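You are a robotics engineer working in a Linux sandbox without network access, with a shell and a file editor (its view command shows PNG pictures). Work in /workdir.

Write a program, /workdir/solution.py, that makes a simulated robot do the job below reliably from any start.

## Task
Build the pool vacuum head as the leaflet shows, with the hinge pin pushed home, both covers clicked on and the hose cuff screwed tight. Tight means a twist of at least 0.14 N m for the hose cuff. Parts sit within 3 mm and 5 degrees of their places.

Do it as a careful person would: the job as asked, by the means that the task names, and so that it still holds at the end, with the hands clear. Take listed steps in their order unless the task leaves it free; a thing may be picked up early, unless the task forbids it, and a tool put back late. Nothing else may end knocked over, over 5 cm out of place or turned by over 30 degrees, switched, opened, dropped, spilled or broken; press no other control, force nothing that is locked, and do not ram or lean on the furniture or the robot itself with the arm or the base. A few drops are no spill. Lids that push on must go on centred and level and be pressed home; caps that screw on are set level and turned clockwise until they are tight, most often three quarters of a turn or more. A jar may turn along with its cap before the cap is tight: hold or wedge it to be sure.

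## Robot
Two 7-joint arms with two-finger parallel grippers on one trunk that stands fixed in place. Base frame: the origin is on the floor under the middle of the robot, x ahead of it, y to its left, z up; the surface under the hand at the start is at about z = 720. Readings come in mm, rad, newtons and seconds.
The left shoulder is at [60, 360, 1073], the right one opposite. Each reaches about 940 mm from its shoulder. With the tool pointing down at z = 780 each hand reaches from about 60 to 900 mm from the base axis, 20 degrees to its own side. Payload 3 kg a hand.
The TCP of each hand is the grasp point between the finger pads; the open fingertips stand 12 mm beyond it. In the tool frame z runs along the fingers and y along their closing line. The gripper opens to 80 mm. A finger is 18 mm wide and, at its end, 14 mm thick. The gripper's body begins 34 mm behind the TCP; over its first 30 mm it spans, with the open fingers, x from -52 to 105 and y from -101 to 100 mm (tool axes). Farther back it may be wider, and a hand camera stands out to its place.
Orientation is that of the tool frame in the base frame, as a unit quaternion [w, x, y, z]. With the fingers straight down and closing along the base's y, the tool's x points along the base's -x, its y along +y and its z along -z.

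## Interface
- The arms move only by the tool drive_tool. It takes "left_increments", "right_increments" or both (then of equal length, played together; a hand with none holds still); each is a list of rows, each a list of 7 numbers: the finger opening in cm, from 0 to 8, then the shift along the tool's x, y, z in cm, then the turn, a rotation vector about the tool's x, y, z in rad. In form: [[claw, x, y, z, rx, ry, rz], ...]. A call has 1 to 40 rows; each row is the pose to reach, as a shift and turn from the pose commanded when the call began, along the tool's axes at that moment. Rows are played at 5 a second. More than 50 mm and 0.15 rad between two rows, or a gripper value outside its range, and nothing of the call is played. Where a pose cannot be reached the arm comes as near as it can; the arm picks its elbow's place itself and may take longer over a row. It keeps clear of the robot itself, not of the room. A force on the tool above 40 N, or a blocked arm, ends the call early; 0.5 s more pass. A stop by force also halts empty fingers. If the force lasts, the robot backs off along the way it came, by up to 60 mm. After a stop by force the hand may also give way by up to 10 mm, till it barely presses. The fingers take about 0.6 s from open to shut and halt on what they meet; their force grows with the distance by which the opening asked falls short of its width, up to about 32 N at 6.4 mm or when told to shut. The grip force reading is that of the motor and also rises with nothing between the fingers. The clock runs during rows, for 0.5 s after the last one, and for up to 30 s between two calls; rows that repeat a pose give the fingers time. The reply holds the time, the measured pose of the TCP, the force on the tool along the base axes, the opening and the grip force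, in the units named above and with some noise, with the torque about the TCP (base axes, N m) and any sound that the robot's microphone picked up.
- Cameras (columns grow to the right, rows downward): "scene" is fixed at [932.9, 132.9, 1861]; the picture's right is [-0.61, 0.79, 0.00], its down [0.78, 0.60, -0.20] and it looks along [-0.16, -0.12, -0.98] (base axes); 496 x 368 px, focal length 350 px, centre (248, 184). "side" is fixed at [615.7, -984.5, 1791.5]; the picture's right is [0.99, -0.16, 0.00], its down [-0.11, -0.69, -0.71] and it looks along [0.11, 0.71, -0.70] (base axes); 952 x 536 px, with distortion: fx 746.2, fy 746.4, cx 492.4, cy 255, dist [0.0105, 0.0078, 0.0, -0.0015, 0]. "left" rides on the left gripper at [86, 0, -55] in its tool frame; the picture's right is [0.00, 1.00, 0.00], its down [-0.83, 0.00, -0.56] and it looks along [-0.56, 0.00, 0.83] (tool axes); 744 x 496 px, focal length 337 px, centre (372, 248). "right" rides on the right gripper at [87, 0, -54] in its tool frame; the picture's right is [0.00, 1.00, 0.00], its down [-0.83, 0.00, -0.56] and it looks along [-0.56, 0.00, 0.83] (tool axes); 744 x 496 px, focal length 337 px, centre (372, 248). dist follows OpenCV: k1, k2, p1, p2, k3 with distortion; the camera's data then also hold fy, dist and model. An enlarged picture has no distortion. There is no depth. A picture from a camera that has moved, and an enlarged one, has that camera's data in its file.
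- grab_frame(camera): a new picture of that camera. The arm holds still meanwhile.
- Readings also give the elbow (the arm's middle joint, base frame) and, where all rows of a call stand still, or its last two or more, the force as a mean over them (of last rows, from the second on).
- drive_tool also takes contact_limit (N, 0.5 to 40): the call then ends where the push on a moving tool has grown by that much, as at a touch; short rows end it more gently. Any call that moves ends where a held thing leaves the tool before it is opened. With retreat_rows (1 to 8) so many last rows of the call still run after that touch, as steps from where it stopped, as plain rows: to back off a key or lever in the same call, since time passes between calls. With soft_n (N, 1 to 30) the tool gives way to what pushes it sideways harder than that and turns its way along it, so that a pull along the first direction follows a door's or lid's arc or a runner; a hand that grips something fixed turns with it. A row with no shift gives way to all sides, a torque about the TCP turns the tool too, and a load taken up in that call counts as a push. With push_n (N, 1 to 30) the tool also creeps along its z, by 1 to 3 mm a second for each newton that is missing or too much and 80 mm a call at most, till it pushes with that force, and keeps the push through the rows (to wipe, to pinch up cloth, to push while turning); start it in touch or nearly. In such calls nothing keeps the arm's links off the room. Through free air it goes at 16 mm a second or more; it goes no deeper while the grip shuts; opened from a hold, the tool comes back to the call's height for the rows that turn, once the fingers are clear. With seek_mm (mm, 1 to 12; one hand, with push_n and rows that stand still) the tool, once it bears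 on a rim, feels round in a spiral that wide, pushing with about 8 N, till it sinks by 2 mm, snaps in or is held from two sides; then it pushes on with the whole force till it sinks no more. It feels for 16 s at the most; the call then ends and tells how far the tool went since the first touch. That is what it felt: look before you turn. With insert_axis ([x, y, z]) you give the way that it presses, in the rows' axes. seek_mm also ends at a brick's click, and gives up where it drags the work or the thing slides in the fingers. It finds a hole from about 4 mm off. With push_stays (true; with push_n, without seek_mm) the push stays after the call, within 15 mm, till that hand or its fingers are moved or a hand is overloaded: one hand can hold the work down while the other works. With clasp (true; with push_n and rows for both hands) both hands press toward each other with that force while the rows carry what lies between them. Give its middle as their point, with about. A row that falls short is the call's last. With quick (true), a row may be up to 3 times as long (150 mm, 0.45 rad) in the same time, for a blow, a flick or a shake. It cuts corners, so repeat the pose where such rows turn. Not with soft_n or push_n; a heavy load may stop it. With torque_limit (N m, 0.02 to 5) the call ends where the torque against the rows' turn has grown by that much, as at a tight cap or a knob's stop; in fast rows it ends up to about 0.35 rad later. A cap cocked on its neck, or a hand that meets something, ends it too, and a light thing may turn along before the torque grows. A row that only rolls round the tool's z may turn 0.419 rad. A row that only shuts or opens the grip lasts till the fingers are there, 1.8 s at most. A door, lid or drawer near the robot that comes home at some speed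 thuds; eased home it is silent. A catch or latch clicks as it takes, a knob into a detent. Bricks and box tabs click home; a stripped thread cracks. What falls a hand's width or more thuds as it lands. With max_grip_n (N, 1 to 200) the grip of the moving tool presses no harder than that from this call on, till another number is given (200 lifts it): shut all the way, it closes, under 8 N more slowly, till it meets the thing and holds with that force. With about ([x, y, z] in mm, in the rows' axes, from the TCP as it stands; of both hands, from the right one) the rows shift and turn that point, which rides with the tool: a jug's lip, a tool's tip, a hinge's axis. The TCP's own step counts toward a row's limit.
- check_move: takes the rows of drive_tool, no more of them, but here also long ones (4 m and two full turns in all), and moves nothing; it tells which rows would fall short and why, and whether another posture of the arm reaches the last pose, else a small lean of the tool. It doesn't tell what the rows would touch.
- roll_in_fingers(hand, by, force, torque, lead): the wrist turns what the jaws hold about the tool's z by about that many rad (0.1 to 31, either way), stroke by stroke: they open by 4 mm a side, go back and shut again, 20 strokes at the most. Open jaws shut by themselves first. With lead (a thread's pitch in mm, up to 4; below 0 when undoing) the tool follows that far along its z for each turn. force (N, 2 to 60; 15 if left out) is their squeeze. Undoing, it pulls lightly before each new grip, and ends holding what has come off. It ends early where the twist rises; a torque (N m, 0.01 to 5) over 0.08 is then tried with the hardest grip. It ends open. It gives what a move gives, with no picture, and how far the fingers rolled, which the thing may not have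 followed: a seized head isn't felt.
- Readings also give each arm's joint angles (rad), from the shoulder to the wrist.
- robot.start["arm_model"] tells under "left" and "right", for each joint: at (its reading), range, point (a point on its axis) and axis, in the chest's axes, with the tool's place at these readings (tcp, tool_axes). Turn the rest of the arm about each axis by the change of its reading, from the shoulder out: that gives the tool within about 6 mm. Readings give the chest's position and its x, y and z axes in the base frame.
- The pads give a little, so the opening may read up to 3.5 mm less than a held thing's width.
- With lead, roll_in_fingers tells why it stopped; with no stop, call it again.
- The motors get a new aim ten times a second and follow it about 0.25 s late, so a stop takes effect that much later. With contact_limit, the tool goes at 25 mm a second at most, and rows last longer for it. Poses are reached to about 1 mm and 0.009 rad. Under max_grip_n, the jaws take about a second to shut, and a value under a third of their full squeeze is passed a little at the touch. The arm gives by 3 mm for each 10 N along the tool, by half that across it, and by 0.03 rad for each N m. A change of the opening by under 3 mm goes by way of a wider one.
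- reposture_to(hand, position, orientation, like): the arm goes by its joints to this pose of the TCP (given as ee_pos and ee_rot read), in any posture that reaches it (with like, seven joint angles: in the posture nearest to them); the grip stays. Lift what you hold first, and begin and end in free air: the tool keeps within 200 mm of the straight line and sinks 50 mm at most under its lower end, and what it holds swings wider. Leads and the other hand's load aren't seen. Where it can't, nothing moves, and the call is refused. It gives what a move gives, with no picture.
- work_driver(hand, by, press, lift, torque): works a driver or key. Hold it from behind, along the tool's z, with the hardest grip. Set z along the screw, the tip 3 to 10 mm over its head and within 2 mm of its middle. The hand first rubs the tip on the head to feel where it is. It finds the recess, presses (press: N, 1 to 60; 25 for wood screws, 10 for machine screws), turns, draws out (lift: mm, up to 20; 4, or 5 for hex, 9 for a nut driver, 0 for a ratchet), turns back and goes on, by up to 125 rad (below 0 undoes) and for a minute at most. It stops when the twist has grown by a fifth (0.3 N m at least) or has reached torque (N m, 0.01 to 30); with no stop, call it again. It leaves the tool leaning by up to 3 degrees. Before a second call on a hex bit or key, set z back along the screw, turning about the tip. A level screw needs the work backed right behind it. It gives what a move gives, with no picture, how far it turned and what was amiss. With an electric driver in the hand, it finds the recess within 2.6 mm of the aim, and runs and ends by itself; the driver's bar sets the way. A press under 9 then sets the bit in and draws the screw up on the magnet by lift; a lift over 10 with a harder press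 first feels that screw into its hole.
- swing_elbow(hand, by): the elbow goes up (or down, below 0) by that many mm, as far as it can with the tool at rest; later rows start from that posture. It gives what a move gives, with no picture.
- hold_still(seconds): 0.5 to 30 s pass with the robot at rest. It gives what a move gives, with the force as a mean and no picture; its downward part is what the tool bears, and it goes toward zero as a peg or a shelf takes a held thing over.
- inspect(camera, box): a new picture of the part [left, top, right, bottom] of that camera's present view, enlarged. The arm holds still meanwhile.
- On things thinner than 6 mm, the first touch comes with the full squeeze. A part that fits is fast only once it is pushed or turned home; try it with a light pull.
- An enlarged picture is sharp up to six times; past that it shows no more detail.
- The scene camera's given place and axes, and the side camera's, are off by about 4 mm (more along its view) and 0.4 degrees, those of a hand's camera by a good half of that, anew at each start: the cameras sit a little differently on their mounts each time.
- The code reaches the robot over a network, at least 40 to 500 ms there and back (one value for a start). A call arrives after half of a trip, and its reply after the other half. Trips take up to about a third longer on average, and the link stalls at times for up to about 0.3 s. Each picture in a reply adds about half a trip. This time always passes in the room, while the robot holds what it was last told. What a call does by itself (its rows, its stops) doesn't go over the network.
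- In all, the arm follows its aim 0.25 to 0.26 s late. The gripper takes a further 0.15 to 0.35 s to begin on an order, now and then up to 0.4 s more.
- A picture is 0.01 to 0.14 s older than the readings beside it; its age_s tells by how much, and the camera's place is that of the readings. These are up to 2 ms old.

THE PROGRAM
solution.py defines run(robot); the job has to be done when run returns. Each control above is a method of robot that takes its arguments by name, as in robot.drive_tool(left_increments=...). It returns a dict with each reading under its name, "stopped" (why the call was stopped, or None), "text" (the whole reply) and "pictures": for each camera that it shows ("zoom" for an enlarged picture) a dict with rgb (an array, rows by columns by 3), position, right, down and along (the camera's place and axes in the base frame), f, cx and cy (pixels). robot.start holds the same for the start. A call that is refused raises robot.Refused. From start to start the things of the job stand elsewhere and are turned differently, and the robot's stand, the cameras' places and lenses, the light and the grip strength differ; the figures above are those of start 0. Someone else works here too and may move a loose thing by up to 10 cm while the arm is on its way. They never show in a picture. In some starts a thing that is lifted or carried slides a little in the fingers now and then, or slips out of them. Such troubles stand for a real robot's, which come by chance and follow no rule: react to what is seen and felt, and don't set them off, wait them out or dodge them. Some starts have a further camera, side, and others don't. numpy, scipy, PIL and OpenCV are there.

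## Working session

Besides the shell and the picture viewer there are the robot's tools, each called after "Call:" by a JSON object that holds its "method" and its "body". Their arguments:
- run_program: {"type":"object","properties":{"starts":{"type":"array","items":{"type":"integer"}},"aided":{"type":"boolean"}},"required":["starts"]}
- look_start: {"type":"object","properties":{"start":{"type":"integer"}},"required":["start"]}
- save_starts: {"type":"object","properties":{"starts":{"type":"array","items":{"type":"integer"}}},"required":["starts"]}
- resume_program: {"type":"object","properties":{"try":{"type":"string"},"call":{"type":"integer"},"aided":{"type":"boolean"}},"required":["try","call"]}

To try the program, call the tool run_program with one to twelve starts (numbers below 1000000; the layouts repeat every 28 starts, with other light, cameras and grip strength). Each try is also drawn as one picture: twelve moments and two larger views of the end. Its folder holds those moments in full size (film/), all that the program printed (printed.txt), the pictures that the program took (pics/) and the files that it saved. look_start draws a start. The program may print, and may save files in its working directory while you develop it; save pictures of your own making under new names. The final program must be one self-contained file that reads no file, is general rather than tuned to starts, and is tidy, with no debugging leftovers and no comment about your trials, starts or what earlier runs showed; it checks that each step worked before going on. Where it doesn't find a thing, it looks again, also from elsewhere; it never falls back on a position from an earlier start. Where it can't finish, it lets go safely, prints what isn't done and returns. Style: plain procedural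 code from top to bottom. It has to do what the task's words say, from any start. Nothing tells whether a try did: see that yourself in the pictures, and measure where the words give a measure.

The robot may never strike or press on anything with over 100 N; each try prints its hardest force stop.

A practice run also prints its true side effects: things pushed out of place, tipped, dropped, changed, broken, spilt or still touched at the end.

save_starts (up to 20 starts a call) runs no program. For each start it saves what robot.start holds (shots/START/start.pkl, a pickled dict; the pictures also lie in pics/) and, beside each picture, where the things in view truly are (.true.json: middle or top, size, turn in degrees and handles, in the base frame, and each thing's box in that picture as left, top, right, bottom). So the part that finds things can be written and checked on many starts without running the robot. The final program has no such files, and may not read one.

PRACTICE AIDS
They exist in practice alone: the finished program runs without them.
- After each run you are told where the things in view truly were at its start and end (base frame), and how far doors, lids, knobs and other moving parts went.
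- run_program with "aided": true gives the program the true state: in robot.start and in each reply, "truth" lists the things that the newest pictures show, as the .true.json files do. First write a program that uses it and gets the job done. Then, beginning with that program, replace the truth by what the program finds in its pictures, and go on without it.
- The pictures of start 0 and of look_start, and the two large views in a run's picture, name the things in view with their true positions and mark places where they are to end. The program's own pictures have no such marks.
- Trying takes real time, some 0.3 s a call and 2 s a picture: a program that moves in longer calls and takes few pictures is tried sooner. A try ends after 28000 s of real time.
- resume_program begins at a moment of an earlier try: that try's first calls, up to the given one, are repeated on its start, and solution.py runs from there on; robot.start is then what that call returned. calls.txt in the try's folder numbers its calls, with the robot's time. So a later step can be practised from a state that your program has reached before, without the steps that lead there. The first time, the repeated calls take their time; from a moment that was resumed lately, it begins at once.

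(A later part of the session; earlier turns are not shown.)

```bash
cd /workdir; for d in runs/035_*/; do echo "== $d"; sed 's/drop wheel //; s/array//g; s/[][(),.]//g; s/  */ /g' $d/drops.txt | tr '\n' '|'; echo; done; cat > dev/story.sh <<'E'
# story.sh RUN FROM TO : the outline of a run between two robot times
awk -v a=$2 -v b=$3 '/^ *c[0-9]+ t/{t=substr($2,2)+0; if ($0 !~ /STOP|out of reach/) next} t>=a && t<=b {print "t" t, $0}' /workdir/runs/$1/log.txt | grep -E 'NOTE|< find_tumbled|plan |< grasp False|< push_in False|> install|STOP|out of reach|< catch_up False|wheel (plate|right|left) FAIL' | sed 's/  */ /g; s/ col [0-9.]*//; s/moved \[[^]]*\]//; s/[0-9.*]*\/[0-9.*/]*\([0-9].[0-9][0-9]\*\)[0-9./]*/\1/; s/, .real.*//; s/Tz [-0-9.]*//' | cut -c1-${W:-150}
E
sh dev/story.sh 035_start10 900 1700 | head -60
```

```text
== runs/035_start1/
t462 20/21 710 90 815 710 83 763|t583 4/21 781 -280 835 783 -292 742|t680 6/12 663 -189 834 643 -207 742|t749 4/9 663 -164 837 670 -183 742|t852 13/14 605 90 815 603 83 762|t1090 5/10 658 134 836 659 204 738|t1331 4/17 687 177 836 651 177 742|t1403 2/13 647 144 833 654 167 742|seated all t1498|
== runs/035_start10/
t606 19/20 715 90 814 688 63 756|t731 9/10 719 89 815 717 97 761|t884 11/13 701 -112 836 649 -80 753|t1012 3/12 691 -252 837 678 -310 738|t1197 19/22 635 77 836 627 -409 738 655 110 752|t1480 2/17 699 -263 836 687 -267 742 686 189 738|t1979 4/11 671 -234 837 762 -186 742|t2047 5/13 699 -188 837 693 -266 738|seated all t2286|
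== runs/035_start11/
t229 16/21 660 29 834 682 28 757|t358 19/20 715 90 812 720 90 743|t434 9/14 661 -165 835 623 -217 738|t596 5/14 749 -194 836 724 -189 742 166 -229 18|
== runs/035_start13/
t234 11/21 652 -129 835 660 -113 752|t360 15/16 712 88 814 713 87 743|t446 11/15 655 -141 838 648 -214 738|t604 6/14 720 -207 837 669 -200 742 632 -280 738|t834 7/21 735 -187 835 740 -253 738 605 -398 738|t975 6/16 655 -132 836 657 -117 752|t1241 5/10 655 -168 835 650 -175 743|t1314 3/8 655 -174 836 655 -239 738|seated all t1636|
== runs/035_start15/
t212 19/21 713 92 836 658 110 752|t329 5/20 739 -213 836 734 -222 742|t424 6/14 711 -224 837 698 -246 742|t486 5/10 656 -167 837 647 -178 742|t591 9/14 660 25 836 649 45 752|t729 3/21 676 188 836 675 189 742|t832 1/13 850 -187 834 853 -186 748|t899 10/13 626 -124 836 650 -191 738|seated all t1191|
== runs/035_start17/
t310 8/21 677 -216 835 713 -254 793|
== runs/035_start3/
t233 4/21 764 -300 836 739 -301 742|t309 5/19 719 -208 837 678 -216 742|t426 1/9 678 -216 836 679 -217 742|t507 2/9 670 -203 837 678 -216 742|t621 3/15 663 -190 836 662 -199 742|t703 2/15 661 -194 837 664 -199 742|t874 5/10 662 -164 837 664 -174 742|t946 4/9 662 -155 836 669 -191 738|seated all t1231|
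== runs/035_start5/
t318 1/20 832 -349 833 834 -349 748|t385 16/19 689 75 836 659 89 752|t558 2/14 809 -327 836 90 -367 22|
t918 < find_tumbled True [121, 122, 123] 0.90* [648.8 -79.1 753.2 87.6 -36.7 -17.5] true_err [-0.2 0.9 0.2] 21s
t935 > install ('wheel', (55, -100, 22.6), 3
t935 plan wheel [648.7 -79.5 753.3] right cost 34.4 grip [ 0. -4.5 -5.4 -31.3 -31.3 -86. ]
t975 c417 t975 r 3 [719.6, -292.8, 748.4] gap 42.6 F [0.5, 0.0, 0.9]  {'contact_limit': 4} STOP the force on the tool changed by as muc 
t991 < find_tumbled True [129, 130, 131] 0.86* [ 726.2 -295.7 741.6 -1.1 -9.3 -13. ] true_err [ 0.2 0.3 -0.4] 15s
t991 > install ('wheel', (55, -100, 22.6), 6
t991 plan wheel [ 726.2 -295.7 741.6] right cost 8.8 grip [ 0. 0. -19. 0. 0. 0.]
t1012 NOTE drop wheel t1012 3/12 [ 691. -252. 837.] [array([ 678., -310., 738.])]
t1037 < find_tumbled False [137, 138] 0.34* [923.1 220.4 740.3 -1.1 -51.7 104.8] true_err [217.1 15.4 -1.7] 15s
t1044 < find_tumbled False [139] 0.29* [ 924.3 220.7 742.6 -93.8 -126.7 -60. ] true_err [218.3 15.7 0.6] 10s
t1052 < find_tumbled False [140, 141] 0.34* [924.8 209.9 739.3 -90.8 31.1 43.6] true_err [218.8 4.9 -2.7] 13s
t1070 < find_tumbled False [142, 143, 144] 0.21* [512.6 -38.5 752.4 -21. -30.8 5.7] true_err [-204.4 -126.5 9.4] 26s
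t1084 < find_tumbled False [145] 0.45*/0.15/0.44/0.11/0.06/0.07/0.09/0.06 [ 944.2 540.4 752.6 -144. 10.3 -36. ] true_err [238.2 335.4 10.6] 15s
t1114 < find_tumbled True [150, 151, 152] 0.70* [ 637.1 -386.8 738.8 -58.5 25.8 -31.4] true_err [-2.9 -4.8 0.8] 17s
t1132 > install ('wheel', (55, -100, 22.6), 9
t1132 plan wheel [707.9 205. 742.5] left cost 9.2 grip [ 0. 0. -19. 0. 0. 0.]
t1170 > install ('wheel', (-55, 100, 22.6), 0
t1170 plan wheel [ 863.2 -366.7 747.1] right cost 6.9 grip [ 0. 0. -19. 0. 0. 0.]
t1197 NOTE drop wheel t1197 19/22 [635. 77. 836.] [array([ 627., -409., 738.]), array([655., 110., 752.])]
t1223 < find_tumbled False [168, 169] 0.32*/0.17/0.17/0.21/0.24/0.18/0.17/0.20 [ 921.6 207.2 743.6 -108.6 108.1 -69. ] true_err [204.6 120.2 0.6] 11s
t1243 < find_tumbled True [170, 171, 172] 0.86* [656.6 109.5 753.2 54.8 65.3 37.7] true_err [ 1.6 -0.5 1.2] 22s
t1254 < find_tumbled False [173] 0.50*/0.24/0.25/0.35/0.24/0.26/0.18/0.13 [920.4 221.3 744.2 66. -94.1 100.9] true_err [203.4 134.3 1.2] 9s
t1261 < find_tumbled False [174, 175] 0.34* [925.6 213.5 737.2 84.4 59.8 -15.8] true_err [208.6 126.5 -5.8] 9s
t1278 < find_tumbled False [176, 177, 178] 0.61* [657.8 109.2 749.3 60.3 46.4 38.7] true_err [ 2.8 -0.8 -2.7] 17s
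t1312 < find_tumbled False [183, 184] 0.37* [ 928. 203.4 737.4 -111.1 105.8 -62.2] true_err [211. 116.4 -5.6] 13s
t1330 < find_tumbled True [185, 186, 187] 0.89*/0.89/0.89/0.89/0.89 [ 626.7 -408.6 738.3 -64.8 -40.6 12.9] true_err [-0.3 0.4 0.3] 15s
t1345 > install ('wheel', (-55, 100, 22.6), 3
t1345 plan wheel [655.2 110. 752.9] right cost 51.6 grip [ -0. 26.6 -2.8 58.1 58.1 -75.7]
t1381 c593 t1381 r 3 [681.1, 205.2, 757.8] gap 6.2 F [0.3, 0.4, 0.1]  {'contact_limit': 4} STOP the force on the tool changed by as muc 
t1406 < find_tumbled True [193, 194, 195] 0.72* [720.3 197.1 737.3 100.4 -46.4 -7.7] true_err [ 1.3 -0.9 -0.7] 23s
t1406 > install ('wheel', (-55, 100, 22.6), 6
t1406 plan wheel [ 626.7 -408.6 738.3] right cost 15.2 grip [ 0. -3.5 -6.1 -23.5 -23.5 -87.8]
t1442 c615 t1442 r 3 [718.9, -293.1, 748.9] gap 42.5 F [0.0, 0.0, -0.2]  {'contact_limit': 4} STOP the force on the tool changed by as muc 
t1458 < find_tumbled True [198, 199, 200] 0.87*/0.88 [ 719.2 -288.2 741.6 -0.1 -0.1 -20.6] true_err [ 0.2 0.8 -0.4] 13s
t1458 > install ('wheel', (-55, 100, 22.6), 9
t1458 plan wheel [ 719.2 -288.2 741.6] right cost 13.6 grip [ 0. 0. -19. 0. 0. 0.]
t1480 NOTE drop wheel t1480 2/17 [ 699. -263. 836.] [array([ 687., -267., 742.]), array([686., 189., 738.])]
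t1507 < find_tumbled True [206, 207, 208] 0.84*/0.83 [ 686.6 -266.8 742.2 0. 0.1 162.1] true_err [-0.4 0.2 0.2] 13s
t1521 < find_tumbled False [209, 210] 0.33* [ 920.5 206.1 744.7 -111.1 113.6 -72.4] true_err [203.5 119.1 1.7] 12s
t1538 < find_tumbled False [211, 212] 0.31*/0.20/0.22/0.24/0.20/0.21/0.20/0.20 [ 926.1 189.9 742.4 -110.9 77.8 -13.4] true_err [209.1 102.9 -0.6] 13s
t1546 < find_tumbled False [213] 0.35*/0.19/0.27/0.22/0.22/0.19/0.24/0.16 [ 918.2 208. 748.5 84.7 -105.8 96.6] true_err [201.2 121. 5.5] 6s
t1552 < find_tumbled False [214] 0.44*/0.11/0.11/0.03/0.04 [ 923. 546.2 743.1 -146.2 -6.3 20.3] true_err [266. 366.2 5.1] 5s
t1567 < find_tumbled False [215, 216, 217] 0.26* [ 522.2 -25.1 744.4 2. -161.7 -12.7] true_err [-179.8 87.9 1.4] 18s
t1613 < find_tumbled False [222, 223] 0.33* [ 926.9 212.3 736.5 -113.2 91.8 -33.9] true_err [209.9 125.3 -6.5] 14s
t1631 < find_tumbled False [224] 0.41*/0.20/0.31/0.38/0.24/0.20/0.24/0.16 [917.8 221.9 743.9 56.7 -88.8 103.4] true_err [200.8 134.9 0.9] 13s
t1671 < find_tumbled False [229, 230] 0.32* [ 926.7 212.3 736.8 88. -110.3 96.8] true_err [209.7 125.3 -6.2] 11s
t1679 < find_tumbled False [231] 0.49* [931.5 195.3 746.1 64.6 -96. 102.7] true_err [214.5 108.3 3.1] 6s
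```

```bash
cd /workdir; for s in 1 13 15 3; do echo == $s; sh dev/story.sh 035_start$s 0 9999 | grep -E 'False|FAIL|out of reach|left the tool' | grep -v 'find_tumbled False' | head -12; done; echo == 17; sh dev/story.sh 035_start17 300 420 | head -8; grep -h '< find_tumbled False' runs/035_*/log.txt | sed 's/.*\] [0-9.*/]* \[ *//' | awk '{printf "%d,%d\n", int($1/30)*30, int($2/30)*30}' | sort | uniq -c | sort -rn | head -12 | tr '\n' ' '
```

```text
== 1
t93 c36 t93 r 15 [703.0, -9.7, 859.9] gap 79.9 F [0.3, 1.1, -0.3]  ['right hand out of reach, approached as far as the arm can: row 14 (row 14: the ar
t116 c48 t116 r 11 [704.3, -42.0, 813.2] gap 0.0 F [-0.7, 1.9, -0.7]  STOP the held thing left the tool; the comma 
t255 < push_in False
t262 < push_in False
t270 < push_in False
t279 < push_in False
t286 < push_in False
t296 < push_in False
t394 < push_in False
== 13
t1501 < grasp False
== 15
t88 c34 t88 r 15 [696.8, 13.6, 859.0] gap 80.1 F [0.1, -0.2, 0.2]  ['right hand out of reach, approached as far as the arm can: row 13 (row 13: the ar
t1081 < grasp False
== 3
t103 c34 t103 r 15 [695.0, 6.7, 857.4] gap 79.8 F [0.0, -0.4, 0.1]  ['right hand out of reach, approached as far as the arm can: row 15 (row 15: the a
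== 17
t310 NOTE drop wheel t310 8/21 [ 677. -216. 835.] [array([ 713., -254., 793.])]
t343 < find_tumbled False [50, 51, 52] 0.18* [527.8 -0.9 743.7 65.9 -60.7 -50.5] true_err [-185.2 253.1 -49.3] 16s
t376 < find_tumbled False [55, 56, 57] 0.19* [711.5 79.8 737.4 -9.8 -48.2 -5.5] true_err [-124.5 281.8 -10.6] 14s
t412 < find_tumbled False [62, 63, 64] 0.15*/0.09 [ 520.6 -22.4 763.8 -108. 51.3 -23.9] true_err [-192.4 231.6 -29.2] 17s
     24 510,0      10 510,-30       9 900,180       8 900,210       5 840,510       4 690,-360       4 600,60       3 960,540       3 930,540       3 900,540       3 870,510       3 840,480 
```

```bash
cd /workdir; awk '/^ *c[0-9]+ t/{t=substr($2,2)+0} t>=236 && t<=263' runs/035_start1/log.txt | grep -v 'plate table OK' | sed 's/  */ /g; s/Tz [-0-9.]*//' | cut -c1-170 | head -30;  sh dev/story.sh 035_start1 100 400 | cut -c1-130 | grep -v 'push_in\|STOP the force'
```

```text
 c97 t237 r 3 [685.9, -381.1, 770.4] gap 40.9 F [-0.2, 0.3, 0.4]  
 c98 t239 r 3 [684.9, -380.9, 741.9] gap 40.9 F [-0.4, -0.3, 0.0]  {'contact_limit': 5} 
 c99 t241 r 4 [684.9, -380.9, 741.9] gap 25.6 F [-0.4, 0.3, 0.0]  
 < grasp True
 > put_in 
 c100 t243 r 5 [686.0, -380.9, 758.0] gap 25.6 F [-0.5, -0.3, 0.4]  
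 c101 t248 r 21 [711.5, 34.6, 819.2] gap 25.4 F [1.1, -0.1, -1.0]  
 > line_up 
 p[33] handle right OK share 0.48*/0.54/0.57 col 1.00 moved [-0.5 -1.1 -0.6 -0. -0.2 0.4] true_err [-0.7 -1.3 1.5]
 c103 t250 r 3 [712.5, 34.2, 799.4] gap 25.4 F [0.2, 0.6, -0.3]  {'contact_limit': 4} 
 p[34] handle right OK share 0.55*/0.60/0.64 col 1.00 moved [-0.5 -0.9 -0.6 -0. -0.1 0.2] true_err [-0.8 -0.7 1.7]
 c105 t253 r 3 [713.4, 34.4, 799.2] gap 25.4 F [-0.1, -0.5, -0.6]  {'contact_limit': 4} 
 < line_up True
 > push_in 
 c106 t255 r 13 [712.7, 33.4, 782.4] gap 25.4 F [-0.7, -0.5, 0.2]  {'contact_limit': 4} STOP the force on the tool changed by as muc 
 p[35] handle right OK share 0.59*/0.65/0.68 col 1.00 moved [-0.5 -0.7 -0.6 -0.1 -0. 0. ] true_err [-0.4 -1.5 1.4]
 < push_in False
 c108 t258 r 4 [712.7, 34.4, 799.8] gap 25.4 F [0.0, 1.2, -0.6]  
 > line_up 
 p[36] handle right OK share 0.53/0.64*/0.66 col 1.00 moved [-0.5 -0.4 -1.6 -0.1 0.1 0.2] true_err [-0.6 -1. -0.2]
 c110 t260 r 3 [713.2, 33.3, 800.6] gap 25.4 F [0.3, 0.3, -0.2]  {'contact_limit': 4} 
 < line_up True
 > push_in 
 c111 t262 r 13 [713.3, 33.2, 782.3] gap 25.4 F [1.3, 0.2, 0.9]  {'contact_limit': 4} STOP the force on the tool changed by as muc 
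 p[37] handle right OK share 0.69*/0.65/0.66 col 1.00 moved [-0.2 0.1 0.1 -0.1 0.1 -0. ] true_err [-1.1 -0.1 0.4]
 < push_in False
t116 c48 t116 r 11 [704.3, -42.0, 813.2] gap 0.0 F [-0.7, 1.9, -0.7]  STOP the held thing left the tool; the comma 
t144 < find_tumbled True [20, 21, 22] 0.66* [ 610.8 -178.4 734.4 -66.9 -2.9 3.7] true_err [ 0.1 -0.9 0.7] 22s
t144 > install ('handle', (0, 0, 46.2), 3
t144 plan plate [663.7 9.9 753.6] right cost 1.3 grip [ 0. 1.6 -49.2 0. 0. 0. ]
t177 > install ('handle', (0, 0, 46.2), 6
t177 plan handle [ 669.1 -173.9 734.7] right cost 62.4 grip [-57. -5.7 -4.1 -54. 0. 0. ]
t220 < find_tumbled True [28, 29, 30] 0.75* [ 681. -324.6 734.4 122.8 -112.9 -17. ] true_err [-0.1 -0.9 0.3] 15s
t220 > install ('handle', (0, 0, 46.2), 9
t220 plan handle [ 685.9 -382.9 734.3] right cost 6.2 grip [-57. -2.2 -6.7 -18. 0. 0. ]
t320 < find_tumbled True [47, 48, 49] 0.78* [ 681.8 -322.7 734.4 0.7 -0.6 -85. ] true_err [-0.1 0. 1.4] 14s
t332 > install ('handle', (0, 0, 46.2), 12
t332 plan handle [ 686.8 -381.1 734.4] right cost 4.9 grip [-56.2 0. -4.4 0. -10. 0. ]
t369 > install ('pin', (0, -19, 46.2), 0
t369 plan pin [ 625.9 -296.3 730.2] right cost 5.2 grip [ 0. -12. -9. 0. 0. -90.]
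```

```bash
cd /workdir; ls; ls dev | head -80; wc -l src/*.py; cat dev/mk.sh
```

```text
dev
dump.py
dump.txt
log.txt
m0.png
m1.png
pics
runs
shots
solution.py
src
start0
aside.py
b0.png
b6.txt
base.py
bench.py
bench.sh
bench1.txt
bench2.txt
bench3.txt
bench4.txt
bench5.txt
brief.sh
cad.py
case.py
cases.pkl
cases.py
cases_old.pkl
collect1.py
colours.py
drift.py
drops.py
e1.py
e10.py
e11.py
e12.py
e13.py
e2.py
e3.py
e4.py
e5.py
e6.py
e7.py
e8.py
e9.py
ed.py
ehead.py
env.py
exp_drop.py
exp_drop2.py
fitlib.py
follow.py
geo.py
h0.png
h1.png
h2.png
h3.png
k0.png
k1.png
k2.png
k3.png
lib.py
mk.sh
mkresume.py
moved.py
o0.png
o1.png
o2.png
o3.png
o4.png
o5.png
o6.png
o7.png
o8.png
o9.png
odd.sh
part.sh
pc.png
pinf.py
plan_all.py
r1.py
reach.py
sheet.py
show.py
solution_034.py
steps.py
story.sh
t1.py
t2.py
t3.py
t4.py
  333 src/a_shapes.py
  342 src/b_see.py
  142 src/c_move.py
  294 src/d_find.py
  151 src/e_plan.py
  394 src/f_do.py
 1656 total
cd /workdir; (cat src/[a-y]_*.py; echo; echo "$1"; cat dev/wrap.py) > solution.py; python -c "import ast;ast.parse(open('solution.py').read())"
```

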